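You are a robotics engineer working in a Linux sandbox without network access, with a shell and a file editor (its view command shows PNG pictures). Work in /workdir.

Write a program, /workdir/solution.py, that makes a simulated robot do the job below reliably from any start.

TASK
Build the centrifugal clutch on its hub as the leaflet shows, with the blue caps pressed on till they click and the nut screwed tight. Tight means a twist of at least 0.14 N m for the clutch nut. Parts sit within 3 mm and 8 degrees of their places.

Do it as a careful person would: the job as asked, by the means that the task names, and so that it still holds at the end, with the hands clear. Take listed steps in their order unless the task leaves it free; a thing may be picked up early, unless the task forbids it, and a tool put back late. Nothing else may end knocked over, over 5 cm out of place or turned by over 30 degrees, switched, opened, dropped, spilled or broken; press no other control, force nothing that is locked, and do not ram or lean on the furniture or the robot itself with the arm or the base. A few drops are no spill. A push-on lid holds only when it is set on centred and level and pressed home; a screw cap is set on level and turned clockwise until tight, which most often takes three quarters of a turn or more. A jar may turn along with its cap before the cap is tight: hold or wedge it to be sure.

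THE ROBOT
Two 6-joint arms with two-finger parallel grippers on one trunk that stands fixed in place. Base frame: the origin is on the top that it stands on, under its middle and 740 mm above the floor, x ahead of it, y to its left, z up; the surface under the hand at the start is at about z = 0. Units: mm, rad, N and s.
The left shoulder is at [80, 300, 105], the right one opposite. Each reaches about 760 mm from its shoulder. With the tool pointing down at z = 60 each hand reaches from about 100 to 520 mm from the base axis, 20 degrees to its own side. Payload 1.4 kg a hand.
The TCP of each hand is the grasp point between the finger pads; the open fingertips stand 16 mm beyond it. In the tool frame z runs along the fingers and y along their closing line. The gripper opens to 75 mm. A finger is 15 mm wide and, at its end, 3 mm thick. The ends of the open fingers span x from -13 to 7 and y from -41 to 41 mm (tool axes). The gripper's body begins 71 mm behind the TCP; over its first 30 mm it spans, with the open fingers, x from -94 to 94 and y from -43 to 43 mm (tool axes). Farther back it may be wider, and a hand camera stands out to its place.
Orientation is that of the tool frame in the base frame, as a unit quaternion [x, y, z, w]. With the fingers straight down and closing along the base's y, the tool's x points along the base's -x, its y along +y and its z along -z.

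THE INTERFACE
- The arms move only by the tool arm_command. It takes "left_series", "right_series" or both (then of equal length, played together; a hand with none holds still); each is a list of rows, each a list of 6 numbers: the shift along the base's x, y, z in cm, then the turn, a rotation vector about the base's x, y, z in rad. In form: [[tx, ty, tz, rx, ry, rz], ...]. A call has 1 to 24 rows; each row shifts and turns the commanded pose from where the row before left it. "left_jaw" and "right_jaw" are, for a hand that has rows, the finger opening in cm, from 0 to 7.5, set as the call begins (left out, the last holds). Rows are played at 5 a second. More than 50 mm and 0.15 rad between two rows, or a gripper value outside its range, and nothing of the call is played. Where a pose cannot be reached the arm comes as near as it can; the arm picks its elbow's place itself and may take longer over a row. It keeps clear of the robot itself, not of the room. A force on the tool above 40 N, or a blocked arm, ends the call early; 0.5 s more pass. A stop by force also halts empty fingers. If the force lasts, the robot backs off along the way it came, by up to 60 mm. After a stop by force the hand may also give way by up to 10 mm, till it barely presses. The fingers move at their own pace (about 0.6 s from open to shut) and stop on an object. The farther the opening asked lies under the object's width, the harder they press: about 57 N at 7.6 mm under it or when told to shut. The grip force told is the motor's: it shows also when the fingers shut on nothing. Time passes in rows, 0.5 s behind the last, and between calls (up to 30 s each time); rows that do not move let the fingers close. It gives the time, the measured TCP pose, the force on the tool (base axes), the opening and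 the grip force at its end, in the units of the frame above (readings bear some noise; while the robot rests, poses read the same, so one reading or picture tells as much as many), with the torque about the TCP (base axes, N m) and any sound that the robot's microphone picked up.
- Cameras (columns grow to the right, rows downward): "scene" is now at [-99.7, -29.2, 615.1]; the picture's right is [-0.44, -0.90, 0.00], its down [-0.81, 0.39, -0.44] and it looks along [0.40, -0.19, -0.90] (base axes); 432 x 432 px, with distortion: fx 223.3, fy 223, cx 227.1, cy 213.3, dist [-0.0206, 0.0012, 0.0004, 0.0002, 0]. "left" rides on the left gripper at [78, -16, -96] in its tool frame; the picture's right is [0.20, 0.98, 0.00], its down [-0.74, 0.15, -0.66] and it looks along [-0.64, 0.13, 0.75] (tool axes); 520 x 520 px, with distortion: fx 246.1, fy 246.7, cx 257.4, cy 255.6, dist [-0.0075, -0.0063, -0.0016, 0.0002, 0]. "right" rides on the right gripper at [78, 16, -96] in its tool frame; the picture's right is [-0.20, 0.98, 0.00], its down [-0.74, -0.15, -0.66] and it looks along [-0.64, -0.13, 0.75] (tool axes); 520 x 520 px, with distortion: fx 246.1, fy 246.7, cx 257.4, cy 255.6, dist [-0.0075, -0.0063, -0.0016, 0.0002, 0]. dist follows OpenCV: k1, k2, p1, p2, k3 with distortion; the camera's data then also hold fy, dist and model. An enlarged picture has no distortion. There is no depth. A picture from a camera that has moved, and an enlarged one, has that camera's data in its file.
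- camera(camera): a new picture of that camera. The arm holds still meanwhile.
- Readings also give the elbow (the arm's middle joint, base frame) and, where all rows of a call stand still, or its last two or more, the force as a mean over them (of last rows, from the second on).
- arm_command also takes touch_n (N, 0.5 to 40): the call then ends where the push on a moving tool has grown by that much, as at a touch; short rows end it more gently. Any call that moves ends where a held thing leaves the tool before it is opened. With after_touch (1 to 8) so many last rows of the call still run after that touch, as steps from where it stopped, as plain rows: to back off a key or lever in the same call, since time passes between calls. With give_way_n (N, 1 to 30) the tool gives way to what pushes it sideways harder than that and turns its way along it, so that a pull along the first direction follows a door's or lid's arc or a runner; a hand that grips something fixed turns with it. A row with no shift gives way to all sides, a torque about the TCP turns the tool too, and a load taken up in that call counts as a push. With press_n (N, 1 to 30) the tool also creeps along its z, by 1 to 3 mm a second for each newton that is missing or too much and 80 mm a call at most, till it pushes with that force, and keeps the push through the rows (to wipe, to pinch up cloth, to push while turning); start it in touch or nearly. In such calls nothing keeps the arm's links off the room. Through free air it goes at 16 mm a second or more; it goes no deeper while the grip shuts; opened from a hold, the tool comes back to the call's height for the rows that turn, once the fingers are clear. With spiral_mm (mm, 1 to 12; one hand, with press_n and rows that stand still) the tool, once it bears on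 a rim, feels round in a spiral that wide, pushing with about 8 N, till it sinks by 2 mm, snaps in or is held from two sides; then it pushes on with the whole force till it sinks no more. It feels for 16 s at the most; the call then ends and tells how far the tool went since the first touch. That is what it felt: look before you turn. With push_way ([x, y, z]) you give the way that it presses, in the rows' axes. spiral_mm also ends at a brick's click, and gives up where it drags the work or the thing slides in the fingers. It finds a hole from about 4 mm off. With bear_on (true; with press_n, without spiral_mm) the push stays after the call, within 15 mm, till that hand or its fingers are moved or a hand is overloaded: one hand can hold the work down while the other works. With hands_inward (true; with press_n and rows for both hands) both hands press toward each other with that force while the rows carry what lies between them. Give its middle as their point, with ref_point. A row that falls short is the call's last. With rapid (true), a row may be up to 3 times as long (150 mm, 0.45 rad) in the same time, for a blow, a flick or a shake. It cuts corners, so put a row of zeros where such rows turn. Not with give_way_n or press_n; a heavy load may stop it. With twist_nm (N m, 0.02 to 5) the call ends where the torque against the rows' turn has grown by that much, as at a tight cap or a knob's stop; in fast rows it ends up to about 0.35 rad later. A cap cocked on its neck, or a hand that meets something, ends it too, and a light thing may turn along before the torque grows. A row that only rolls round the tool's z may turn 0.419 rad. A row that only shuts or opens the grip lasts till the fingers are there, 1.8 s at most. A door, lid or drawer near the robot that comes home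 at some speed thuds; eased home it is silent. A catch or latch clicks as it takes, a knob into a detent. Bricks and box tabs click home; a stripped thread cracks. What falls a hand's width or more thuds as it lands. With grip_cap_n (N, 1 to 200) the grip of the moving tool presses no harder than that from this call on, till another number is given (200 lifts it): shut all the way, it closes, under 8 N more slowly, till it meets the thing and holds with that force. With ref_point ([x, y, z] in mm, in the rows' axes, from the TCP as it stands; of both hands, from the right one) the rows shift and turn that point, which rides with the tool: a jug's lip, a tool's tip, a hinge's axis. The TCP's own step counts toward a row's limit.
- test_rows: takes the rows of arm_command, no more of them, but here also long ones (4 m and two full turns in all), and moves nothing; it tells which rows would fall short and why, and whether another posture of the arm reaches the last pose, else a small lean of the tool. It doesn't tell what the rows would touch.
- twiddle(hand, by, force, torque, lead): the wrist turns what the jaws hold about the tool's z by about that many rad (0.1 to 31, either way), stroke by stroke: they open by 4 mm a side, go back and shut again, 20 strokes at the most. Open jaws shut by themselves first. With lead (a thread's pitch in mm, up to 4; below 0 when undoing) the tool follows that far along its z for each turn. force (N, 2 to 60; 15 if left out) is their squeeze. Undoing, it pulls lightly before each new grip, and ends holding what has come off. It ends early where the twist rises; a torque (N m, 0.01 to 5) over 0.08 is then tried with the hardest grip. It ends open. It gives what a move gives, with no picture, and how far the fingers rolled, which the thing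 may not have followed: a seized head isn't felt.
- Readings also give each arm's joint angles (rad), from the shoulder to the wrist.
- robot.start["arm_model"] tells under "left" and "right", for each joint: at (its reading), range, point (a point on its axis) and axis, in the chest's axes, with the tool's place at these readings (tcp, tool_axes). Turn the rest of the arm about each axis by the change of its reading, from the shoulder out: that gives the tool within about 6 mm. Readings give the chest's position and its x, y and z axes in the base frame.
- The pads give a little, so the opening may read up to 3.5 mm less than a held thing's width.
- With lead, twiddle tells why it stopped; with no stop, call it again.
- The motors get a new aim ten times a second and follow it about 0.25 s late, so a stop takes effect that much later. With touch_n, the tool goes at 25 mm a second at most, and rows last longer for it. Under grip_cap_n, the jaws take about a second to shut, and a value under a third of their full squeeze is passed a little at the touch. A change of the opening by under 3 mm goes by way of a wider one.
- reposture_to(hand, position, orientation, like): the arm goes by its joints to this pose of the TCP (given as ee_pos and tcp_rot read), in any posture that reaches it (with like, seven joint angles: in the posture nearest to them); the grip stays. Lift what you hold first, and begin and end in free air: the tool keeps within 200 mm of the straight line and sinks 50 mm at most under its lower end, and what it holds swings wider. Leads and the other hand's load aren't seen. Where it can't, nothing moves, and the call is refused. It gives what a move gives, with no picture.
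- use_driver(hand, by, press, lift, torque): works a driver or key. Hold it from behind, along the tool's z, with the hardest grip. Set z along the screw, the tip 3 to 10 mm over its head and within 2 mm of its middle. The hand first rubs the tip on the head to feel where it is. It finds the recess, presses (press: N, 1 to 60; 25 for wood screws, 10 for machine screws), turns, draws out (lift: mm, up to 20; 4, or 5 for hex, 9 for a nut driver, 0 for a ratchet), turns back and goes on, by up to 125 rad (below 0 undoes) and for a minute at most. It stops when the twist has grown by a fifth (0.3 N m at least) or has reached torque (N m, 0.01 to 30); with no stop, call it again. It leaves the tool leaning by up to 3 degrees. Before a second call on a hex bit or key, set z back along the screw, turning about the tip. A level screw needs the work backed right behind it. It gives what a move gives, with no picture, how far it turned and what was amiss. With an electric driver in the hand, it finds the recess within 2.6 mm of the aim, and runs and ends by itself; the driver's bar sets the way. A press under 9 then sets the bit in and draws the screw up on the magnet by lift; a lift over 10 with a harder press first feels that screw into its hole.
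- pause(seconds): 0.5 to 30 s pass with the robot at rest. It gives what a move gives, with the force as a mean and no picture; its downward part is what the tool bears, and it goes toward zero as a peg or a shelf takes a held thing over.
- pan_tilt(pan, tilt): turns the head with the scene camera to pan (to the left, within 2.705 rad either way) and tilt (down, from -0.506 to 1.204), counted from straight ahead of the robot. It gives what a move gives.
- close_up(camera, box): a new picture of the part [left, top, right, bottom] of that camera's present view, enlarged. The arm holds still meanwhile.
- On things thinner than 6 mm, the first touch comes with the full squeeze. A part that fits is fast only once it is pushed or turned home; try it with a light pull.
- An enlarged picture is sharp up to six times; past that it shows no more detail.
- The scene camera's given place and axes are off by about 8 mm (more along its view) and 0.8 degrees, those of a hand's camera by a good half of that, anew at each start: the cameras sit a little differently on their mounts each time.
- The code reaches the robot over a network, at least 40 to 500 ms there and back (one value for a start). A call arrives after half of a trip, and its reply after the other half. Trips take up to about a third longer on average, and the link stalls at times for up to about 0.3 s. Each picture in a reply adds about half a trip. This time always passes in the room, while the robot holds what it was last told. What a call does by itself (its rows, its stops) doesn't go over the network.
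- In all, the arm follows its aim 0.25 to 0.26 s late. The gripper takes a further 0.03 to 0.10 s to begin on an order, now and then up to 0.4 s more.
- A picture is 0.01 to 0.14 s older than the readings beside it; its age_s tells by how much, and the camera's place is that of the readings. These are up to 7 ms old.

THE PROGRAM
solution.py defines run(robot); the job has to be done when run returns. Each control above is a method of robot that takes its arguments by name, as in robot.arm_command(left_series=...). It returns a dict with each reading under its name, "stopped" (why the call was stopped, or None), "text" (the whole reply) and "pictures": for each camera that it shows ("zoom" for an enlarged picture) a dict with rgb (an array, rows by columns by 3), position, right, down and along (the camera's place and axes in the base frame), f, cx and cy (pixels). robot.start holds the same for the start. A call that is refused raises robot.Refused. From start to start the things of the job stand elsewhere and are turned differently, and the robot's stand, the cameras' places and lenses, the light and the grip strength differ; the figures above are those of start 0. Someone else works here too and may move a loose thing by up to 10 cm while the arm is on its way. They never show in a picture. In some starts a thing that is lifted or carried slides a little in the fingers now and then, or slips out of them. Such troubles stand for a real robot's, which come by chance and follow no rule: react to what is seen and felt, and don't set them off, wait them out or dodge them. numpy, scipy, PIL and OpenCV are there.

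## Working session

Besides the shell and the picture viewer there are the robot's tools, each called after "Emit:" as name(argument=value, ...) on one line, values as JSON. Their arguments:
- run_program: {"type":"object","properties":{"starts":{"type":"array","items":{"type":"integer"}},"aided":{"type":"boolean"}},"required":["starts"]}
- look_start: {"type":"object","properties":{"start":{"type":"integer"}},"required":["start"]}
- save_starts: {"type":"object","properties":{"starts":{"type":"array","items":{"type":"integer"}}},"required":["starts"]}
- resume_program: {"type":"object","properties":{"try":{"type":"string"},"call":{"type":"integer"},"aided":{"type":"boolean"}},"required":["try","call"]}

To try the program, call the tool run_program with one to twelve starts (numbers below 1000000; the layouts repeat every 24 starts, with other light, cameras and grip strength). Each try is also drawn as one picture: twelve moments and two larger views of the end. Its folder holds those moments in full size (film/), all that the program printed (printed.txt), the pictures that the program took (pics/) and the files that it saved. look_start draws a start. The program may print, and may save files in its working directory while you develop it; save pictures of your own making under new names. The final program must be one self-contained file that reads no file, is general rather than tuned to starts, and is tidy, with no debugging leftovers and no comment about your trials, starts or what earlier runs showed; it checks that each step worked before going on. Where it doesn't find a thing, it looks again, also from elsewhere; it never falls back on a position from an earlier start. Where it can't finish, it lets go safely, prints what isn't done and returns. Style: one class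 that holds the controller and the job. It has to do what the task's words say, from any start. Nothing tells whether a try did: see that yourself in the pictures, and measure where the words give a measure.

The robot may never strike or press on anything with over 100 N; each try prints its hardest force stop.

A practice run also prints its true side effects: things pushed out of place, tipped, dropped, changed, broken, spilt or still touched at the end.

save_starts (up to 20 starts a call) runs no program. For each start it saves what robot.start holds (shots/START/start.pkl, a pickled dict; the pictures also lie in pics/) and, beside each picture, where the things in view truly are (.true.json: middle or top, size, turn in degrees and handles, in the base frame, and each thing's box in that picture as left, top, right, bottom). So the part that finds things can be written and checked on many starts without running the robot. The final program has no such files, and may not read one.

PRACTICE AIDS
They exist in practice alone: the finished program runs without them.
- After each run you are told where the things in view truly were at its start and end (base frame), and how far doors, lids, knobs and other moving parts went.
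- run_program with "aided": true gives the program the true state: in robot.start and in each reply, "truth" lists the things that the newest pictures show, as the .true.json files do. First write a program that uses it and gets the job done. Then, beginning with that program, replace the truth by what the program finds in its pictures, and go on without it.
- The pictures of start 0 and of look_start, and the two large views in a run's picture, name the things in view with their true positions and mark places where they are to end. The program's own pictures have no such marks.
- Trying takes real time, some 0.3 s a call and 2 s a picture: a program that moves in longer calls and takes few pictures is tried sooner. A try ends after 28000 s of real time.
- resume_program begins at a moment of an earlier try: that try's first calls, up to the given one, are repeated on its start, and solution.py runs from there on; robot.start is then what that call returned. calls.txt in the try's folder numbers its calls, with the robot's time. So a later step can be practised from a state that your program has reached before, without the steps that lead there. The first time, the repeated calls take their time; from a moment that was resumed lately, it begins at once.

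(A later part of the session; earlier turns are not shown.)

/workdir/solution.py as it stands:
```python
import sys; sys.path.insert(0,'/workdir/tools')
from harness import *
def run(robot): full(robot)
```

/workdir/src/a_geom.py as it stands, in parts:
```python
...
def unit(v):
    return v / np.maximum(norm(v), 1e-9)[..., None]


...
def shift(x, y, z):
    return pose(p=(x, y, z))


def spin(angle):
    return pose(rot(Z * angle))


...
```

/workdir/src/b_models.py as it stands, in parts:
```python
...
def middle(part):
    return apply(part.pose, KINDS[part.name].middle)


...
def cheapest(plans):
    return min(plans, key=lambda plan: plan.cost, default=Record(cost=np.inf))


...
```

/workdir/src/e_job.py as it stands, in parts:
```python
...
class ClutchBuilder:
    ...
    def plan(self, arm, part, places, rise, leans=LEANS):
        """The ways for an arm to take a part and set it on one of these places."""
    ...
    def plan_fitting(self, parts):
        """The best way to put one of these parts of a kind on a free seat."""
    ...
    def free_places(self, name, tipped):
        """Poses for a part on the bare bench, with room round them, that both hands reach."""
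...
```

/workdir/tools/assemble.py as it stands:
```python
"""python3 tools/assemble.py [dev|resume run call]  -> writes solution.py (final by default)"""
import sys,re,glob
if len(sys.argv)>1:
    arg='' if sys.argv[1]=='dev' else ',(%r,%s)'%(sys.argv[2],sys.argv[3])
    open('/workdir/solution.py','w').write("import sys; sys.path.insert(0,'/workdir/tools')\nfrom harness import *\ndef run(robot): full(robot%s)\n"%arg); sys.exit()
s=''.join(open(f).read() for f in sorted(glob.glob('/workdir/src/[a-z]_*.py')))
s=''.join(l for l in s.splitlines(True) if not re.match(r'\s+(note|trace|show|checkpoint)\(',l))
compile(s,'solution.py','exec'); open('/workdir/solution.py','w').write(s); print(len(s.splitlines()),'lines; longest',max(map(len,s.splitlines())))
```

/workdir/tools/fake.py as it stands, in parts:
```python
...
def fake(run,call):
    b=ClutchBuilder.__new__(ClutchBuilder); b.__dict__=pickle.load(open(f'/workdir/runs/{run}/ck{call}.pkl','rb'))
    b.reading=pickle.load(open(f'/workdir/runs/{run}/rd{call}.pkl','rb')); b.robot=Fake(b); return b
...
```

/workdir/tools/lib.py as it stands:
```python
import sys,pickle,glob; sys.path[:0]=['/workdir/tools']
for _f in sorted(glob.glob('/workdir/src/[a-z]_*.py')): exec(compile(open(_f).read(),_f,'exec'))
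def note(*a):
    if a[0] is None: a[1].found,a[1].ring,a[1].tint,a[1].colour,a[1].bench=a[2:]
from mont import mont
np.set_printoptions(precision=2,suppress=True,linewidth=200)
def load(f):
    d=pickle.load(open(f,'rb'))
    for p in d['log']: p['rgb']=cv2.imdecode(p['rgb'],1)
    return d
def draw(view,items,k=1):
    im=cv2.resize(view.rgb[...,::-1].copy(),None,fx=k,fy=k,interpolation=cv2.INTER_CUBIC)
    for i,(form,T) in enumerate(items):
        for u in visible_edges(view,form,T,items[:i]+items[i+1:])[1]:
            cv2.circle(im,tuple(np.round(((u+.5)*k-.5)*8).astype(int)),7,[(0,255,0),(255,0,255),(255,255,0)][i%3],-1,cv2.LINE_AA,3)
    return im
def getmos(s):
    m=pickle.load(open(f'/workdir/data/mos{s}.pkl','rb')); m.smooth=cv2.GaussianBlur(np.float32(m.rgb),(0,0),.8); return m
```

```bash
cd /workdir && cat src/d_survey.py
```

```text
# ---------------------------------------------------------------- finding things on the bench

# How a part may rest: tipped by so many degrees, and the turns in which that is searched for.
UPRIGHT, LYING = (0, [0]), (90, range(0, 180, 12))
ATTITUDES = {
    "drum": [(0, range(0, 30, 10))],
    "plate": [(0, range(0, 120, 10))],
    "shoe": [(0, range(0, 360, 6))],
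    "bearing": [UPRIGHT, (90, range(0, 180, 9))],
    "washer": [UPRIGHT, (22, range(0, 360, 45))],
    "nut": [(0, range(0, 60, 12)), LYING],
    "cap": [UPRIGHT, (180, [0]), (90, range(0, 360, 20))],
    "bush": [UPRIGHT, LYING],
    "damper": [UPRIGHT, LYING],
}

# A part's colour against the bench, as ranges of logarithms: lightness, red over blue, and green.
TINTS = {
    "drum": [(-1.2, -0.1), (-0.55, -0.25), (-0.05, 0.0)],
    "plate": [(-0.4, 0.7), (0.1, 0.5), (0.14, 0.23)],
    "shoe": [(-0.2, 0.6), (-0.42, -0.12), (-0.04, 0.04)],
    "bearing": [(-1.05, 0.4), (-0.38, 0.62), (-0.05, 0.16)],
    "washer": [(-0.2, 0.8), (-0.45, -0.12), (-0.03, 0.04)],
    "nut": [(-0.3, 0.6), (-0.4, -0.08), (-0.02, 0.04)],
    "cap": [(-0.5, 0.4), (-1.6, -1.0), (-0.1, 0.05)],
    "bush": [(-0.7, 0.3), (0.3, 1.0), (-0.15, 0.26)],
    "damper": [(-1.1, -0.5), (-0.5, -0.28), (-0.06, 0.02)],
}
FAINT, LIKELY, SURE, PLAIN = 0.4, 0.47, 0.6, 0.66  # grades of the merit with which a part is seen


def stitch(whole, tiles):
    """One sharp picture from close-ups, each evened out to the colours of the whole view."""
    f, n = np.median([tile.f for tile in tiles]), len(whole.rgb)
    corners = np.vstack([([[0], [n - 1]] - tile.lens[:2, 2]) * f / tile.f for tile in tiles])
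    low = np.floor(corners.min(0))
    size = tuple((np.ceil(corners.max(0)) - low).astype(int))
    ramp = np.minimum(np.minimum(np.arange(n), np.arange(n)[::-1]) + 0.1, 20)
    grid = np.dstack(np.meshgrid(np.arange(12, n, 24), np.arange(12, n, 24))) - 0.5
    total = 0
    for tile in tiles:
        rays = 500 * np.dstack([(grid - tile.lens[:2, 2]) / tile.f, np.ones(grid.shape[:2])])
        gain = np.median((sample(cv2.blur(whole.smooth, (3, 3)), project(whole, rays)) + 1) /
                         (sample(cv2.blur(tile.smooth, (24, 24)), grid) + 1), (0, 1))
        layers = np.dstack([tile.rgb * gain, np.ones((n, n))]) * np.outer(ramp, ramp)[..., None]
        total += cv2.warpAffine(np.float32(layers), np.c_[np.eye(2), -tile.lens[:2, 2] - low * tile.f / f] * f / tile.f, size)
    right, down, along, position = whole.pose[:3].T
    view = make_view(dict(rgb=np.uint8(np.clip(total[..., :3] / np.maximum(total[..., 3:], 1e-6), 0, 255)),
                          f=f, cx=-low[0], cy=-low[1], right=right, down=down, along=along, position=position))
    view.masked = cv2.dilate(np.uint8(total[..., 3] == 0), np.ones((9, 9)))
    return view


def red_middle(view):
    """About where the hub's red base lies, or None. The red on the leaflet is farther off."""
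    hue, strength, light = cv2.split(cv2.cvtColor(view.rgb, cv2.COLOR_RGB2HSV))
    rows, columns = np.nonzero(((hue > 168) | (hue < 3)) & (strength > 110) & (light > 60))
    points = on_plane(view, np.c_[columns, rows], BASE[4])[:, :2] if len(rows) else np.zeros((0, 2))
    points = points[(points[:, 0] > 100) & (points[:, 0] < 480) & (np.abs(points[:, 1]) < 520)]
    if len(points) < 150:
        return None
    centre = points[norm(points - np.median(points, 0)).argmin()]
    for _ in range(4):
        centre = np.array(cv2.minAreaRect(np.float32(points[norm(points - centre) < 115]))[0])
    return np.r_[centre, 0]


def find_jig(view, near):
    """The jig's pose before the camera: first its square base, then which side has the board, then all of it."""
    def search_for(form, T, turns, depths, radius):
        guesses = [shift(*unit(T[:3, 3]) * depth) @ T @ spin(turn * DEG) for depth in depths for turn in turns]
        return locate(view, form, guesses, radius, 1.5, [6, 6, 6, 0.015, 0.015, 0.03], keep=6)

    level = inv(view.pose) @ shift(*near)
    base = search_for(slab(*BASE), level, range(0, 90, 3), [0], 30).pose
    level = pose(level @ spin(heading((inv(level) @ base)[:, 0])), base[:3, 3])
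    found = search_for(JIG, level, [side + turn for side in range(0, 360, 90) for turn in (-1, 0, 1)], (-20, -10, 0, 10, 20), 15)
    return search_for(JIG, found.pose, (-0.5, 0, 0.5), (-8, 0, 8), 12)


def find_leaflet(view, hub):
    """The pose of the leaflet's lower edge. It stands behind the hub."""
    behind = hub @ spin(BASE_YAW) @ shift(205, 0, 0)
    guesses = [inv(view.pose) @ behind @ shift(x, y, 0) @ spin(turn * DEG)
               for x in (-25, 0, 25) for y in range(-90, 91, 30) for turn in (-2, 0, 2)]
    found = locate(view, LEAFLET, guesses, 18, 2, [9, 9, 0.5, 0.003, 0.003, 0.03])
    return on_bench(view.pose @ found.pose) if found.score > 0.55 else behind


def on_bench(T):
    return shift(*T[:2, 3], 0) @ spin(heading(T[:, 0]))


def floor_at(floors, point):
    return max(floor[2] for floor in floors if gaps(point * [[1, 1, 0]] - Z, [floor])[0] < 0)


def grounded(view, name, T, floors):
    """The part at pose T, slid along the line of sight till it rests on the highest floor that it meets."""
    part = Record(name=name, pose=T)
    ray = middle(part) - view.pose[:3, 3]
    for height in sorted({floor[2] for floor in floors}, reverse=True):
        part.pose = shift(*ray * (height - lowest(part)) / ray[2]) @ part.pose
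        if floor_at(floors, middle(part)) >= height:
            break
    return part


def silhouette(view, part):
    corners = project(view, apply(inv(view.pose) @ part.pose, KINDS[part.name].form.edges[:, :3]))
    return cv2.fillConvexPoly(np.zeros_like(view.masked), cv2.convexHull(np.int32(corners)), 1)


def tint_error(name, colours, bench):
    """How far colours lie outside the range of a kind of part, in units of what light may change.
    Where metal glares white, its colour tells nothing."""
    mix = np.array([[1 / 3, 1, -0.5], [1 / 3, 0, 1], [1 / 3, -1, -0.5]])
    tint = np.log((colours + 3.0) / (bench + 3.0)) @ mix
    glare = 0 if name in ("drum", "damper", "cap") else np.clip((colours.min(-1) - 170.0) / 60, 0, 0.8)
    return norm((tint - np.clip(tint, *np.transpose(TINTS[name]))) / [0.4, 0.2, 0.08]) * (1 - glare)


def contrast(colours, ground, plain):
    """From 0 to 1, how plainly colours differ from a ground; a mere shadow counts for little."""
    change = np.log((colours + 20.0) / (ground + 20.0))
    return np.clip(norm(change - 0.6 * change.mean(-1, keepdims=True)) / plain - 0.4, 0, 1)


def likely_spots(view, name, bench):
    """The pixels where something of a part's size and colour stands out, the plainest first."""
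    sort = KINDS[name]
    scale = 4 * view.pose[2, 3] / view.f / max(sort.radius, sort.span / 2)
    small = cv2.resize(view.rgb, None, fx=scale, fy=scale, interpolation=cv2.INTER_AREA)
    plain = np.minimum(contrast(small, cv2.medianBlur(small, 31), 0.16), contrast(small, bench, 0.16))
    if name == "bearing":  # on the whole it has the bench's colour, but its needles make stripes
        stripes = contrast(np.float32(view.rgb), cv2.blur(view.smooth, (9, 9)), 0.12)
        plain = np.maximum(plain, 1.5 * cv2.resize(stripes, plain.shape[::-1], interpolation=cv2.INTER_AREA))
    likeness = plain * np.exp(-3 * tint_error(name, small, bench) ** 2)
    blobs = cv2.GaussianBlur(likeness, (0, 0), 2) - 0.8 * cv2.GaussianBlur(likeness, (0, 0), 5)
    for _ in range(400):
        spot = cv2.minMaxLoc(blobs)[3]
        cv2.circle(blobs, spot, 6, -1, -1)
        yield (np.array(spot) + 0.5) / scale


def match_part(view, name, pixel, floors, built, bench):
    """The attitudes and places in which a part may explain the picture round a pixel, with their merits."""
    sort, camera = KINDS[name], inv(view.pose)
    others = [(form, camera @ T) for form, T in built]
    for lean, turns in ATTITUDES[name]:
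        tipped = pose(rot(X * lean * DEG)) @ shift(*-sort.middle)
        spot = middle(grounded(view, name, shift(*on_plane(view, pixel, 0)[0]) @ tipped, floors))
        near = crop(view, pixel, (2.2 * sort.span + 4) * view.f / apply(camera, spot)[2])
        guesses = [camera @ shift(*spot) @ spin(turn * DEG) @ tipped for turn in turns]
        give = 0.1 if name == "washer" else 0.04 if sort.span > 30 else 0.01
        spread = [3, 3, 3, give, 0.2 if lean == 90 else give, 0.2 if len(sort.turns) < ROUND and not lean else 1e-3]
        for T in search(near, sort.form, guesses, sort.span, 1.5 * sort.grain, others, keep=2):
            T = camera @ grounded(view, name, view.pose @ T, floors).pose
            ray = np.r_[unit(inv(T)[:3, 3]), 0, 0, 0]
            found = fit(near, sort.form, T, np.diag(np.square(spread)) - 8 * np.outer(ray, ray),
                        max(3, 3 * sort.grain * view.f / T[2, 3]), others)
            if found.score > 0.35:
                part = grounded(view, name, view.pose @ found.pose, floors)
                inside = silhouette(near, part)
                colour = np.array(cv2.mean(near.rgb, cv2.erode(inside, np.ones((3, 3))))[:3])
                around = cv2.dilate(inside, np.ones((11, 11))) - cv2.dilate(inside, np.ones((5, 5)))
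                outlined = cv2.mean(contrast(near.smooth, colour, 0.08), around)[0]
                part.merit = found.score * min(found.shown / 0.7, 1) * min(outlined / 0.9, 1)
                part.merit *= np.exp(-tint_error(name, colour, bench) ** 2)
                note(None, part, found, outlined, tint_error(name, colour, bench), colour, bench)
                yield part


def find_parts(view, wanted, area, floors, built, bench):
    """What looks like the wanted parts in an area. Large ones come first and cover their place."""
    parts = []
    for name in sorted(wanted, key=lambda name: -KINDS[name].span):
        spots = (pixel for pixel in likely_spots(view, name, bench)
                 if in_picture(view, pixel) and norm(area - on_plane(view, pixel, 0)).min() < 15)
        for pixel in islice(spots, 20 + len(area) // 12):
            for part in apart(match_part(view, name, pixel, floors, built, bench)):
                parts.append(part)
                if part.merit > PLAIN:
                    view.masked |= silhouette(view, part)
            if sum(part.name == name and part.merit > PLAIN for part in parts) >= wanted[name]:
                break
    return apart(parts)


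def in_sight(view, points, blocks):
    """Which of these points a view shows with room round them."""
    rays = points + (view.pose[:3, 3] - points) * np.linspace(0, 1, 30)[:, None, None]
    free = (gaps(rays, blocks) > 0.2 * rays[..., 2]) | (rays[..., 2] < 20)
    return in_picture(view, project(view, apply(inv(view.pose), points)), view.f / 30) & free.all(0)


def apart(parts):
    """The parts by falling merit, without those that would share their place with a better one."""
    kept = []
    for part in sorted(parts, key=lambda part: -part.merit):
        if part.merit > FAINT and not any(overlap(part, other) or overlap(other, part) for other in kept):
            kept.append(part)
    return kept


def overlap(part, other):
    return gaps(middle(part)[None], part_blocks(other))[0] < 2


def work_area(hub, scenery):
    """Points, 20 mm apart, of the free bench round the hub that an arm can reach."""
    points = apply(hub @ spin(BASE_YAW), np.mgrid[-332:310:20, -540:541:20, 0:1].reshape(3, -1).T)
    stretch = np.min([norm(points[:, :2] - foot[:2]) for foot in ARM_FEET.values()], 0)
    return points[(norm(points - hub[:3, 3]) < 560) & (stretch < 740) & (gaps(points, scenery) > 5)]
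```

```bash
cd /workdir && cat > /tmp/a.py <<'E'
import sys,time; sys.path.insert(0,'/workdir/tools')
from fake import *
b=fake('046_start100',310); print(b.arms[1].error/UNITS); print(b.hub[:3,3], [(p.name,middle(p).round()) for p in b.loose])
b.loose=[]
a=b.arms[1]
st=b.free_places('nut',0); print([s[:3,3] for s in st])
print([b.plan_fitting([Record(name='nut',pose=s)]).cost for s in st])
d=unit(np.array([665,-222,0.]))
for r in (700,660,630,600,570,540,500):
  out=[]
  for yaw in (0,15,30,45):
    nut=Record(name='nut',pose=shift(*(a.foot*[1,1,0]+d*r))@spin(yaw*DEG),merit=.9,by_hand=True); b.loose=[nut]
    out+=[cheapest(b.plan(a,nut,st,15)).cost,cheapest(b.plan(a,nut,st,15,range(-48,49,8))).cost]
  print(r,np.array(out))
E
python3 /tmp/a.py
```

```text
[ 0.44  0.82  0.38  2.28 -0.06 -0.28 -7.3  23.08 -1.87 -0.14 -1.41  0.    1.63  0.05 -1.01 -0.08  0.03 -0.31  0.09  0.15  0.45  0.01  0.01  0.01]
[ 309.16 -385.6     0.  ] [('washer', array([ 485., -481.,   10.])), ('cap', array([ 251., -471.,    5.])), ('bearing', array([ 612., -332.,   24.])), ('cap', array([ 169., -376.,    5.])), ('cap', array([ 136., -439.,    5.]))]
[array([203.81, -95.43,   0.  ]), array([ 147.17, -123.57,    0.  ])]
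[np.float64(0.39549940149791), np.float64(0.43661904671159835)]
700 [inf inf inf inf inf inf inf inf]
660 [inf inf inf inf inf inf inf inf]
630 [inf inf inf inf inf inf inf inf]
600 [ inf  inf  inf 2.21  inf  inf  inf  inf]
570 [1.65 1.65 1.72 1.72 1.41 1.41 1.42 1.42]
540 [1.1  1.1  1.06 1.06 1.06 1.06 1.1  1.1 ]
500 [10.78 10.78   inf   inf  4.25  4.25  0.55  0.55]
```

```bash
cd /workdir && cp -r src data/src_v6 && python3 tools/assemble.py dev
```

```text
(no output)
```

Emit:
run_program(starts=[121,124,134,136,143,148,122,127,132,139,141,142])

```text
start 121: the program ran to its end; ended at 970 s after 629 calls; force stops 0; side effects: none; picture: runs/048_start121/film.png
truly, at the start (base frame, mm): bronze pivot bush middle [129.0, 84.0, 8.0], turned 95.0 degrees; rubber damper middle [490.0, 273.0, 7.0], turned -43.0 degrees; clutch shoe middle [446.0, 13.0, 8.0], turned -15.0 degrees; bronze pivot bush middle [202.0, 101.0, 8.0], turned -151.0 degrees; rubber damper middle [346.0, 141.0, 15.0], turned -12.0 degrees; clutch shoe middle [462.0, -85.0, 8.0], turned 162.0 degrees; bronze pivot bush middle [89.0, 133.0, 8.0], turned 68.0 degrees; rubber damper middle [437.0, 255.0, 7.0], turned -130.0 degrees; clutch shoe middle [129.0, 13.0, 8.0], turned -135.0 degrees; side plate middle [234.0, -325.0, 6.0], turned -159.0 degrees; needle bearing middle [292.0, -126.0, 24.0], turned 54.0 degrees; sprocket drum middle [411.0, -319.0, 24.0], turned -8.0 degrees; thrust washer middle [354.0, 241.0, 11.0], turned -88.0 degrees; blue retaining cap middle [438.0, 174.0, 5.0], turned 81.0 degrees; blue retaining cap middle [496.0, 235.0, 5.0], turned -71.0 degrees; clutch nut middle [273.0, -52.0, 8.0], turned 117.0 degrees
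truly, at the end (base frame, mm): rubber damper middle [301.0, 107.0, 46.0], turned -150.0 degrees; rubber damper middle [347.0, 59.0, 46.0], turned -36.0 degrees; rubber damper middle [283.0, 44.0, 46.0], turned -177.0 degrees; sprocket drum middle [310.0, 70.0, 65.0], turned 74.0 degrees; thrust washer middle [310.0, 71.0, 91.0], turned -144.0 degrees; blue retaining cap middle [319.0, 34.0, 63.0], turned 26.0 degrees; blue retaining cap middle [337.0, 96.0, 63.0], turned -86.0 degrees; clutch nut middle [310.0, 70.0, 100.0], turned -163.0 degrees

start 124: the program ran to its end; ended at 1622 s after 1141 calls; force stops 0; side effects: none; picture: runs/048_start124/film.png
truly, at the start (base frame, mm): bronze pivot bush middle [244.0, -540.0, 8.0], turned 84.0 degrees; rubber damper middle [533.0, -561.0, 16.0], turned 14.0 degrees; clutch shoe middle [412.0, -479.0, 8.0], turned -98.0 degrees; rubber damper middle [330.0, -599.0, 7.0], turned -86.0 degrees; clutch shoe middle [527.0, -364.0, 8.0], turned 177.0 degrees; bronze pivot bush middle [453.0, -560.0, 17.0], turned 60.0 degrees; rubber damper middle [257.0, -418.0, 15.0], turned 164.0 degrees; clutch shoe middle [311.0, -233.0, 8.0], turned -28.0 degrees; side plate middle [341.0, -41.0, 6.0], turned -81.0 degrees; needle bearing middle [631.0, -353.0, 24.0], turned -59.0 degrees; sprocket drum middle [-46.0, -181.0, 24.0], turned -67.0 degrees; thrust washer middle [500.0, -506.0, 11.0], turned 107.0 degrees; blue retaining cap middle [261.0, -498.0, 5.0], turned 52.0 degrees; blue retaining cap middle [143.0, -465.0, 5.0], turned 27.0 degrees; blue retaining cap middle [177.0, -399.0, 5.0], turned -47.0 degrees; clutch leaflet middle [100.0, -635.0, 133.0], turned 135.0 degrees
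truly, at the end (base frame, mm): side plate middle [341.0, -41.0, 6.0], turned -81.0 degrees; needle bearing middle [631.0, -353.0, 24.0], turned -59.0 degrees; sprocket drum middle [-46.0, -181.0, 24.0], turned -67.0 degrees; blue retaining cap middle [261.0, -498.0, 5.0], turned 52.0 degrees; blue retaining cap middle [143.0, -465.0, 5.0], turned 27.0 degrees; gasket set carton middle [-286.0, -315.0, 55.0], turned 131.0 degrees; clutch leaflet middle [100.0, -635.0, 133.0], turned 135.0 degrees; cylinder head middle [-212.0, -64.0, 12.0], turned 135.0 degrees; thick head washer middle [-133.0, -1.0, 19.0], turned 135.0 degrees; thick head washer middle [-167.0, 33.0, 19.0], turned 135.0 degrees
Trying again: no plate is to be seen.
Trying again: no plate is to be seen.
Trying again: no plate is to be seen.
Trying again: no plate is to be seen.
Trying again: no plate is to be seen.

start 134: the program ran to its end; ended at 1383 s after 894 calls; force stops 0; side effects: none; picture: runs/048_start134/film.png
truly, at the start (base frame, mm): clutch shoe middle [414.0, 273.0, 8.0], turned 75.0 degrees; clutch shoe middle [47.0, 158.0, 8.0], turned -113.0 degrees; bronze pivot bush middle [368.0, 584.0, 8.0], turned 142.0 degrees; clutch shoe middle [357.0, 138.0, 8.0], turned 29.0 degrees; side plate middle [150.0, 45.0, 6.0], turned 101.0 degrees; needle bearing middle [449.0, 204.0, 24.0], turned -51.0 degrees; sprocket drum middle [373.0, 22.0, 24.0], turned 87.0 degrees; clutch nut middle [379.0, 395.0, 8.0], turned -108.0 degrees; cylinder head middle [395.0, -305.0, 12.0], turned -90.0 degrees; thick head washer middle [295.0, -293.0, 19.0], turned -90.0 degrees; thick head washer middle [295.0, -341.0, 19.0], turned -90.0 degrees; finned cylinder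 middle [395.0, -422.0, 28.0], turned -90.0 degrees; thick head washer middle [295.0, -389.0, 19.0], turned -90.0 degrees; clutch leaflet middle [579.0, 320.0, 133.0], turned -90.0 degrees; copper head gasket middle [208.0, -310.0, 18.0], turned -90.0 degrees; gasket set carton middle [625.0, -180.0, 55.0], turned -94.0 degrees
truly, at the end (base frame, mm): needle bearing middle [260.0, 320.0, 65.0], turned 61.0 degrees; sprocket drum middle [259.0, 320.0, 65.0], turned 105.0 degrees; thrust washer middle [261.0, 320.0, 91.0], turned -167.0 degrees; blue retaining cap middle [287.0, 346.0, 64.0], turned 80.0 degrees; blue retaining cap middle [224.0, 330.0, 63.0], turned -118.0 degrees; clutch nut middle [260.0, 320.0, 100.0], turned 12.0 degrees
Trying again: no damper is to be seen.
Trying again: the fingers do not get round the cap.

start 136: the program ran to its end; ended at 953 s after 712 calls; force stops 0; side effects: none; picture: runs/048_start136/film.png
truly, at the start (base frame, mm): rubber damper middle [427.0, 115.0, 7.0], turned 151.0 degrees; clutch shoe middle [178.0, -266.0, 8.0], turned -84.0 degrees; rubber damper middle [329.0, -269.0, 7.0], turned 115.0 degrees; clutch shoe middle [188.0, 10.0, 8.0], turned 126.0 degrees; clutch shoe middle [471.0, 27.0, 8.0], turned 82.0 degrees; side plate middle [297.0, -422.0, 6.0], turned 37.0 degrees; needle bearing middle [324.0, 102.0, 33.0], turned -123.0 degrees; sprocket drum middle [453.0, -476.0, 24.0], turned -167.0 degrees; thrust washer middle [272.0, 42.0, 15.0], turned -88.0 degrees; blue retaining cap middle [333.0, 289.0, 5.0], turned -120.0 degrees; blue retaining cap middle [496.0, 143.0, 5.0], turned -123.0 degrees; blue retaining cap middle [438.0, -133.0, 5.0], turned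 -73.0 degrees; clutch nut middle [467.0, -69.0, 8.0], turned -172.0 degrees; hand cleaner tin middle [665.0, 270.0, 50.0], turned -100.0 degrees; rusty recoil spring middle [570.0, 520.0, 7.0], turned -90.0 degrees; clutch leaflet middle [623.0, -79.0, 133.0], turned -90.0 degrees
truly, at the end (base frame, mm): rubber damper middle [283.0, -156.0, 46.0], turned 91.0 degrees; clutch shoe middle [280.0, -143.0, 47.0], turned 151.0 degrees; needle bearing middle [310.0, -130.0, 65.0], turned 20.0 degrees; sprocket drum middle [310.0, -130.0, 65.0], turned -137.0 degrees; thrust washer middle [311.0, -130.0, 91.0], turned -43.0 degrees; blue retaining cap middle [274.0, -120.0, 63.0], turned 64.0 degrees; blue retaining cap middle [319.0, -166.0, 63.0], turned -38.0 degrees; clutch nut middle [310.0, -130.0, 100.0], turned -146.0 degrees
Trying again: the shoe is not where it was seen.

start 143: the program ran to its end; ended at 1347 s after 988 calls; force stops 0; side effects: none; picture: runs/048_start143/film.png
truly, at the start (base frame, mm): bronze pivot bush middle [218.0, 209.0, 17.0], turned -169.0 degrees; clutch shoe middle [153.0, -255.0, 8.0], turned 88.0 degrees; rubber damper middle [397.0, 143.0, 6.0], turned -91.0 degrees; clutch shoe middle [267.0, -342.0, 8.0], turned 106.0 degrees; bronze pivot bush middle [310.0, 295.0, 8.0], turned 149.0 degrees; rubber damper middle [418.0, -122.0, 7.0], turned -86.0 degrees; clutch shoe middle [358.0, -338.0, 8.0], turned 78.0 degrees; side plate middle [132.0, -459.0, 6.0], turned 29.0 degrees; needle bearing middle [283.0, 240.0, 11.0], turned 0.0 degrees; sprocket drum middle [433.0, -523.0, 24.0], turned -151.0 degrees; thrust washer middle [293.0, 76.0, 15.0], turned -74.0 degrees; clutch nut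 middle [446.0, 240.0, 8.0], turned 28.0 degrees; clutch leaflet middle [613.0, -125.0, 133.0], turned -91.0 degrees; hand cleaner tin middle [665.0, 270.0, 50.0], turned -100.0 degrees; rusty recoil spring middle [570.0, 520.0, 7.0], turned -90.0 degrees; scrap tray middle [170.0, 515.0, 14.0], turned -90.0 degrees
truly, at the end (base frame, mm): clutch shoe middle [337.0, -149.0, 47.0], turned -90.0 degrees; clutch shoe middle [280.0, -143.0, 47.0], turned 150.0 degrees; clutch shoe middle [313.0, -98.0, 47.0], turned 29.0 degrees; side plate middle [310.0, -129.0, 61.0], turned 150.0 degrees; needle bearing middle [310.0, -130.0, 65.0], turned -92.0 degrees; sprocket drum middle [310.0, -130.0, 65.0], turned -136.0 degrees; thrust washer middle [310.0, -130.0, 91.0], turned -46.0 degrees; blue retaining cap middle [337.0, -104.0, 63.0], turned -100.0 degrees; clutch nut middle [310.0, -130.0, 100.0], turned 43.0 degrees
Trying again: the right arm was stopped: stopped in row 7 (right hand): the held thing left the tool; the commanded pose is now the measured one.
Trying again: the plate is not where it was seen.
Trying again: the plate does not sit right in the fingers.
Trying again: the left arm was stopped: stopped in row 8 (left hand): the held thing left the tool; the commanded pose is now the measured one.

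start 148: the program ran to its end; ended at 1859 s after 1400 calls; force stops 0; side effects: none; picture: runs/048_start148/film.png
truly, at the start (base frame, mm): bronze pivot bush middle [244.0, -540.0, 8.0], turned 84.0 degrees; rubber damper middle [533.0, -561.0, 16.0], turned 14.0 degrees; clutch shoe middle [412.0, -479.0, 8.0], turned -98.0 degrees; rubber damper middle [330.0, -599.0, 7.0], turned -86.0 degrees; clutch shoe middle [527.0, -364.0, 8.0], turned 177.0 degrees; bronze pivot bush middle [453.0, -560.0, 17.0], turned 60.0 degrees; rubber damper middle [257.0, -418.0, 15.0], turned 164.0 degrees; clutch shoe middle [311.0, -233.0, 8.0], turned -28.0 degrees; side plate middle [341.0, -41.0, 6.0], turned -81.0 degrees; needle bearing middle [631.0, -353.0, 24.0], turned -59.0 degrees; sprocket drum middle [-46.0, -181.0, 24.0], turned -67.0 degrees; thrust washer middle [500.0, -506.0, 11.0], turned 107.0 degrees; blue retaining cap middle [261.0, -498.0, 5.0], turned 52.0 degrees; blue retaining cap middle [143.0, -465.0, 5.0], turned 27.0 degrees; blue retaining cap middle [177.0, -399.0, 5.0], turned -47.0 degrees; clutch nut middle [725.0, -522.0, 8.0], turned 8.0 degrees
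truly, at the end (base frame, mm): sprocket drum middle [325.0, -410.0, 65.0], turned 89.0 degrees; thrust washer middle [326.0, -410.0, 91.0], turned -143.0 degrees; clutch nut middle [725.0, -522.0, 8.0], turned 8.0 degrees; clutch leaflet middle [100.0, -635.0, 133.0], turned 135.0 degrees
Trying again: no plate is to be seen.
Trying again: no plate is to be seen.
Trying again: no plate is to be seen.
Trying again: no plate is to be seen.

start 122: the program ran to its end; ended at 1042 s after 735 calls; force stops 0; side effects: none; picture: runs/048_start122/film.png
truly, at the start (base frame, mm): bronze pivot bush middle [422.0, 202.0, 8.0], turned -131.0 degrees; clutch shoe middle [81.0, -75.0, 8.0], turned -159.0 degrees; bronze pivot bush middle [265.0, 275.0, 6.0], turned -179.0 degrees; clutch shoe middle [395.0, -185.0, 8.0], turned -13.0 degrees; bronze pivot bush middle [50.0, 134.0, 8.0], turned 67.0 degrees; clutch shoe middle [382.0, -96.0, 8.0], turned 113.0 degrees; side plate middle [174.0, -496.0, 6.0], turned -164.0 degrees; needle bearing middle [428.0, -3.0, 24.0], turned -49.0 degrees; sprocket drum middle [359.0, -447.0, 24.0], turned -98.0 degrees; thrust washer middle [228.0, 92.0, 16.0], turned -87.0 degrees; blue retaining cap middle [415.0, 163.0, 5.0], turned 127.0 degrees; clutch nut middle [278.0, 133.0, 17.0], turned -48.0 degrees; clutch leaflet middle [562.0, -137.0, 133.0], turned -91.0 degrees; hand cleaner tin middle [615.0, 320.0, 50.0], turned -100.0 degrees; rusty recoil spring middle [520.0, 570.0, 7.0], turned -90.0 degrees; gasket set carton middle [625.0, -580.0, 55.0], turned -94.0 degrees
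truly, at the end (base frame, mm): bronze pivot bush middle [224.0, -70.0, 47.0], turned 177.0 degrees; rubber damper middle [296.0, -91.0, 46.0], turned 106.0 degrees; clutch shoe middle [231.0, -93.0, 47.0], turned 150.0 degrees; bronze pivot bush middle [269.0, -117.0, 47.0], turned 2.0 degrees; rubber damper middle [233.0, -106.0, 46.0], turned -9.0 degrees; clutch shoe middle [286.0, -99.0, 47.0], turned -89.0 degrees; rubber damper middle [251.0, -43.0, 46.0], turned -36.0 degrees; side plate middle [260.0, -80.0, 61.0], turned -90.0 degrees; needle bearing middle [260.0, -80.0, 65.0], turned 86.0 degrees; sprocket drum middle [260.0, -80.0, 65.0], turned 14.0 degrees; thrust washer middle [260.0, -80.0, 91.0], turned 14.0 degrees; blue retaining cap middle [287.0, -54.0, 63.0], turned -77.0 degrees; blue retaining cap middle [269.0, -116.0, 63.0], turned 90.0 degrees; blue retaining cap middle [224.0, -70.0, 63.0], turned -38.0 degrees; clutch nut middle [260.0, -80.0, 100.0], turned -79.0 degrees
Trying again: the fingers do not get round the cap.

start 127: the program ran to its end; ended at 1116 s after 794 calls; force stops 0; side effects: none; picture: runs/048_start127/film.png
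truly, at the start (base frame, mm): rubber damper middle [343.0, 192.0, 16.0], turned -172.0 degrees; clutch shoe middle [167.0, -109.0, 8.0], turned -148.0 degrees; clutch shoe middle [446.0, -37.0, 8.0], turned 164.0 degrees; clutch shoe middle [405.0, -194.0, 8.0], turned 31.0 degrees; needle bearing middle [448.0, 123.0, 24.0], turned 12.0 degrees; sprocket drum middle [532.0, -397.0, 24.0], turned 85.0 degrees; thrust washer middle [342.0, 108.0, 11.0], turned -76.0 degrees; blue retaining cap middle [471.0, -183.0, 5.0], turned 116.0 degrees; blue retaining cap middle [171.0, 114.0, 5.0], turned -102.0 degrees; clutch nut middle [63.0, 165.0, 8.0], turned -70.0 degrees; hand cleaner tin middle [665.0, 320.0, 50.0], turned -100.0 degrees; clutch leaflet middle [616.0, -67.0, 133.0], turned -88.0 degrees; rusty recoil spring middle [570.0, 570.0, 7.0], turned -90.0 degrees; gasket set carton middle [675.0, -580.0, 55.0], turned -94.0 degrees; cylinder head middle [445.0, -705.0, 12.0], turned -90.0 degrees; copper head gasket middle [258.0, -710.0, 18.0], turned -90.0 degrees
truly, at the end (base frame, mm): sprocket drum middle [310.0, -81.0, 65.0], turned 104.0 degrees; thrust washer middle [311.0, -80.0, 91.0], turned -134.0 degrees; clutch nut middle [310.0, -80.0, 100.0], turned 102.0 degrees
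Trying again: the left arm cannot hold the bearing level over its seat.

start 132: the program ran to its end; ended at 1193 s after 706 calls; force stops 0; side effects: none; picture: runs/048_start132/film.png
truly, at the start (base frame, mm): clutch shoe middle [137.0, 31.0, 8.0], turned -158.0 degrees; rubber damper middle [289.0, 313.0, 16.0], turned -23.0 degrees; clutch shoe middle [448.0, 138.0, 8.0], turned -111.0 degrees; bronze pivot bush middle [309.0, 157.0, 6.0], turned -175.0 degrees; rubber damper middle [414.0, 303.0, 7.0], turned -119.0 degrees; clutch shoe middle [502.0, -182.0, 8.0], turned 54.0 degrees; side plate middle [229.0, -111.0, 6.0], turned -133.0 degrees; needle bearing middle [395.0, -46.0, 24.0], turned 72.0 degrees; sprocket drum middle [374.0, -333.0, 24.0], turned 41.0 degrees; thrust washer middle [316.0, 240.0, 16.0], turned -95.0 degrees; blue retaining cap middle [360.0, 167.0, 5.0], turned 103.0 degrees; blue retaining cap middle [271.0, 440.0, 5.0], turned -164.0 degrees; clutch nut middle [340.0, -52.0, 8.0], turned 73.0 degrees; clutch leaflet middle [615.0, 130.0, 133.0], turned -90.0 degrees; cylinder head middle [445.0, -555.0, 12.0], turned -90.0 degrees; gasket set carton middle [675.0, -430.0, 55.0], turned -94.0 degrees
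truly, at the end (base frame, mm): clutch shoe middle [336.0, 52.0, 47.0], turned -89.0 degrees; clutch shoe middle [280.0, 57.0, 47.0], turned 150.0 degrees; clutch shoe middle [313.0, 103.0, 47.0], turned 30.0 degrees; side plate middle [310.0, 70.0, 61.0], turned -90.0 degrees; sprocket drum middle [309.0, 70.0, 65.0], turned 134.0 degrees; thrust washer middle [309.0, 70.0, 91.0], turned 160.0 degrees; blue retaining cap middle [274.0, 80.0, 63.0], turned -149.0 degrees; blue retaining cap middle [337.0, 96.0, 63.0], turned -156.0 degrees; clutch nut middle [310.0, 70.0, 100.0], turned 142.0 degrees
Trying again: the shoe is not between the fingers.

start 139: the program ran to its end; ended at 921 s after 679 calls; force stops 0; side effects: none; picture: runs/048_start139/film.png
truly, at the start (base frame, mm): clutch shoe middle [362.0, -195.0, 8.0], turned 87.0 degrees; clutch shoe middle [416.0, -323.0, 8.0], turned -62.0 degrees; bronze pivot bush middle [416.0, 293.0, 8.0], turned 138.0 degrees; clutch shoe middle [174.0, -54.0, 8.0], turned 68.0 degrees; side plate middle [259.0, -238.0, 6.0], turned 171.0 degrees; needle bearing middle [76.0, 106.0, 24.0], turned -53.0 degrees; sprocket drum middle [207.0, -409.0, 24.0], turned -108.0 degrees; thrust washer middle [326.0, 145.0, 15.0], turned -57.0 degrees; blue retaining cap middle [321.0, 203.0, 14.0], turned 152.0 degrees; blue retaining cap middle [424.0, 126.0, 5.0], turned -107.0 degrees; clutch nut middle [440.0, -64.0, 8.0], turned -133.0 degrees; hand cleaner tin middle [665.0, 370.0, 50.0], turned -100.0 degrees; clutch leaflet middle [617.0, -18.0, 133.0], turned -88.0 degrees; gasket set carton middle [675.0, -530.0, 55.0], turned -94.0 degrees; cylinder head middle [445.0, -655.0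, 12.0], turned -90.0 degrees; rusty recoil spring middle [570.0, 620.0, 7.0], turned -90.0 degrees
truly, at the end (base frame, mm): clutch shoe middle [313.0, 2.0, 47.0], turned 30.0 degrees; bronze pivot bush middle [337.0, -4.0, 47.0], turned 120.0 degrees; rubber damper middle [283.0, -56.0, 46.0], turned -75.0 degrees; clutch shoe middle [336.0, -49.0, 47.0], turned -90.0 degrees; rubber damper middle [301.0, 7.0, 46.0], turned -135.0 degrees; clutch shoe middle [280.0, -43.0, 47.0], turned 151.0 degrees; side plate middle [310.0, -30.0, 61.0], turned 150.0 degrees; needle bearing middle [310.0, -30.0, 65.0], turned -28.0 degrees; sprocket drum middle [309.0, -31.0, 65.0], turned 44.0 degrees; thrust washer middle [310.0, -29.0, 91.0], turned 131.0 degrees; blue retaining cap middle [319.0, -66.0, 64.0], turned 105.0 degrees; blue retaining cap middle [337.0, -4.0, 63.0], turned -12.0 degrees; clutch nut middle [310.0, -30.0, 100.0], turned -62.0 degrees
Trying again: the fingers do not get round the damper.
Trying again: no hand gets at a damper.

start 141: the program ran to its end; ended at 1212 s after 753 calls; force stops 0; side effects: none; picture: runs/048_start141/film.png
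truly, at the start (base frame, mm): clutch shoe middle [202.0, -305.0, 8.0], turned -59.0 degrees; clutch shoe middle [422.0, -196.0, 8.0], turned 98.0 degrees; bronze pivot bush middle [425.0, -122.0, 8.0], turned -64.0 degrees; clutch shoe middle [171.0, -187.0, 8.0], turned 141.0 degrees; side plate middle [125.0, -454.0, 6.0], turned 32.0 degrees; needle bearing middle [413.0, 250.0, 24.0], turned 45.0 degrees; sprocket drum middle [320.0, -449.0, 24.0], turned 9.0 degrees; thrust washer middle [304.0, 71.0, 15.0], turned -54.0 degrees; blue retaining cap middle [281.0, 194.0, 14.0], turned -80.0 degrees; blue retaining cap middle [317.0, -234.0, 5.0], turned 27.0 degrees; clutch nut middle [452.0, 81.0, 8.0], turned -96.0 degrees; clutch leaflet middle [596.0, -122.0, 133.0], turned -90.0 degrees; hand cleaner tin middle [665.0, 270.0, 50.0], turned -100.0 degrees; rusty recoil spring middle [570.0, 520.0, 7.0], turned -90.0 degrees; scrap tray middle [170.0, 515.0, 14.0], turned -90.0 degrees; gasket set carton middle [675.0, -630.0, 55.0], turned -94.0 degrees
truly, at the end (base frame, mm): needle bearing middle [310.0, -130.0, 65.0], turned -172.0 degrees; sprocket drum middle [310.0, -130.0, 65.0], turned 43.0 degrees; thrust washer middle [310.0, -131.0, 91.0], turned 176.0 degrees; blue retaining cap middle [319.0, -166.0, 63.0], turned -80.0 degrees; clutch nut middle [310.0, -130.0, 100.0], turned -81.0 degrees
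Trying again: the bush is not where it was seen.

start 142: the program ran to its end; ended at 902 s after 714 calls; force stops 0; side effects: none; picture: runs/048_start142/film.png
truly, at the start (base frame, mm): bronze pivot bush middle [103.0, 178.0, 8.0], turned 98.0 degrees; clutch shoe middle [165.0, -275.0, 8.0], turned -154.0 degrees; rubber damper middle [338.0, 320.0, 7.0], turned 31.0 degrees; clutch shoe middle [464.0, -42.0, 8.0], turned -39.0 degrees; rubber damper middle [254.0, 266.0, 7.0], turned 26.0 degrees; clutch shoe middle [415.0, -309.0, 8.0], turned -31.0 degrees; side plate middle [287.0, -564.0, 6.0], turned -31.0 degrees; needle bearing middle [311.0, 79.0, 33.0], turned 167.0 degrees; sprocket drum middle [447.0, -447.0, 24.0], turned 49.0 degrees; thrust washer middle [298.0, 30.0, 19.0], turned -90.0 degrees; blue retaining cap middle [204.0, 254.0, 5.0], turned 167.0 degrees; clutch nut middle [152.0, -39.0, 8.0], turned -43.0 degrees; hand cleaner tin middle [665.0, 270.0, 50.0], turned -100.0 degrees; rusty recoil spring middle [570.0, 520.0, 7.0], turned -90.0 degrees; clutch leaflet middle [626.0, -91.0, 133.0], turned -90.0 degrees; scrap tray middle [170.0, 515.0, 14.0], turned -90.0 degrees
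truly, at the end (base frame, mm): rubber damper middle [283.0, -156.0, 46.0], turned -155.0 degrees; sprocket drum middle [310.0, -130.0, 65.0], turned 74.0 degrees; thrust washer middle [311.0, -130.0, 91.0], turned -36.0 degrees; clutch nut middle [310.0, -130.0, 100.0], turned 37.0 degrees
Trying again: the shoe is not between the fingers.
Trying again: the right arm cannot hold the washer level over its seat.
```

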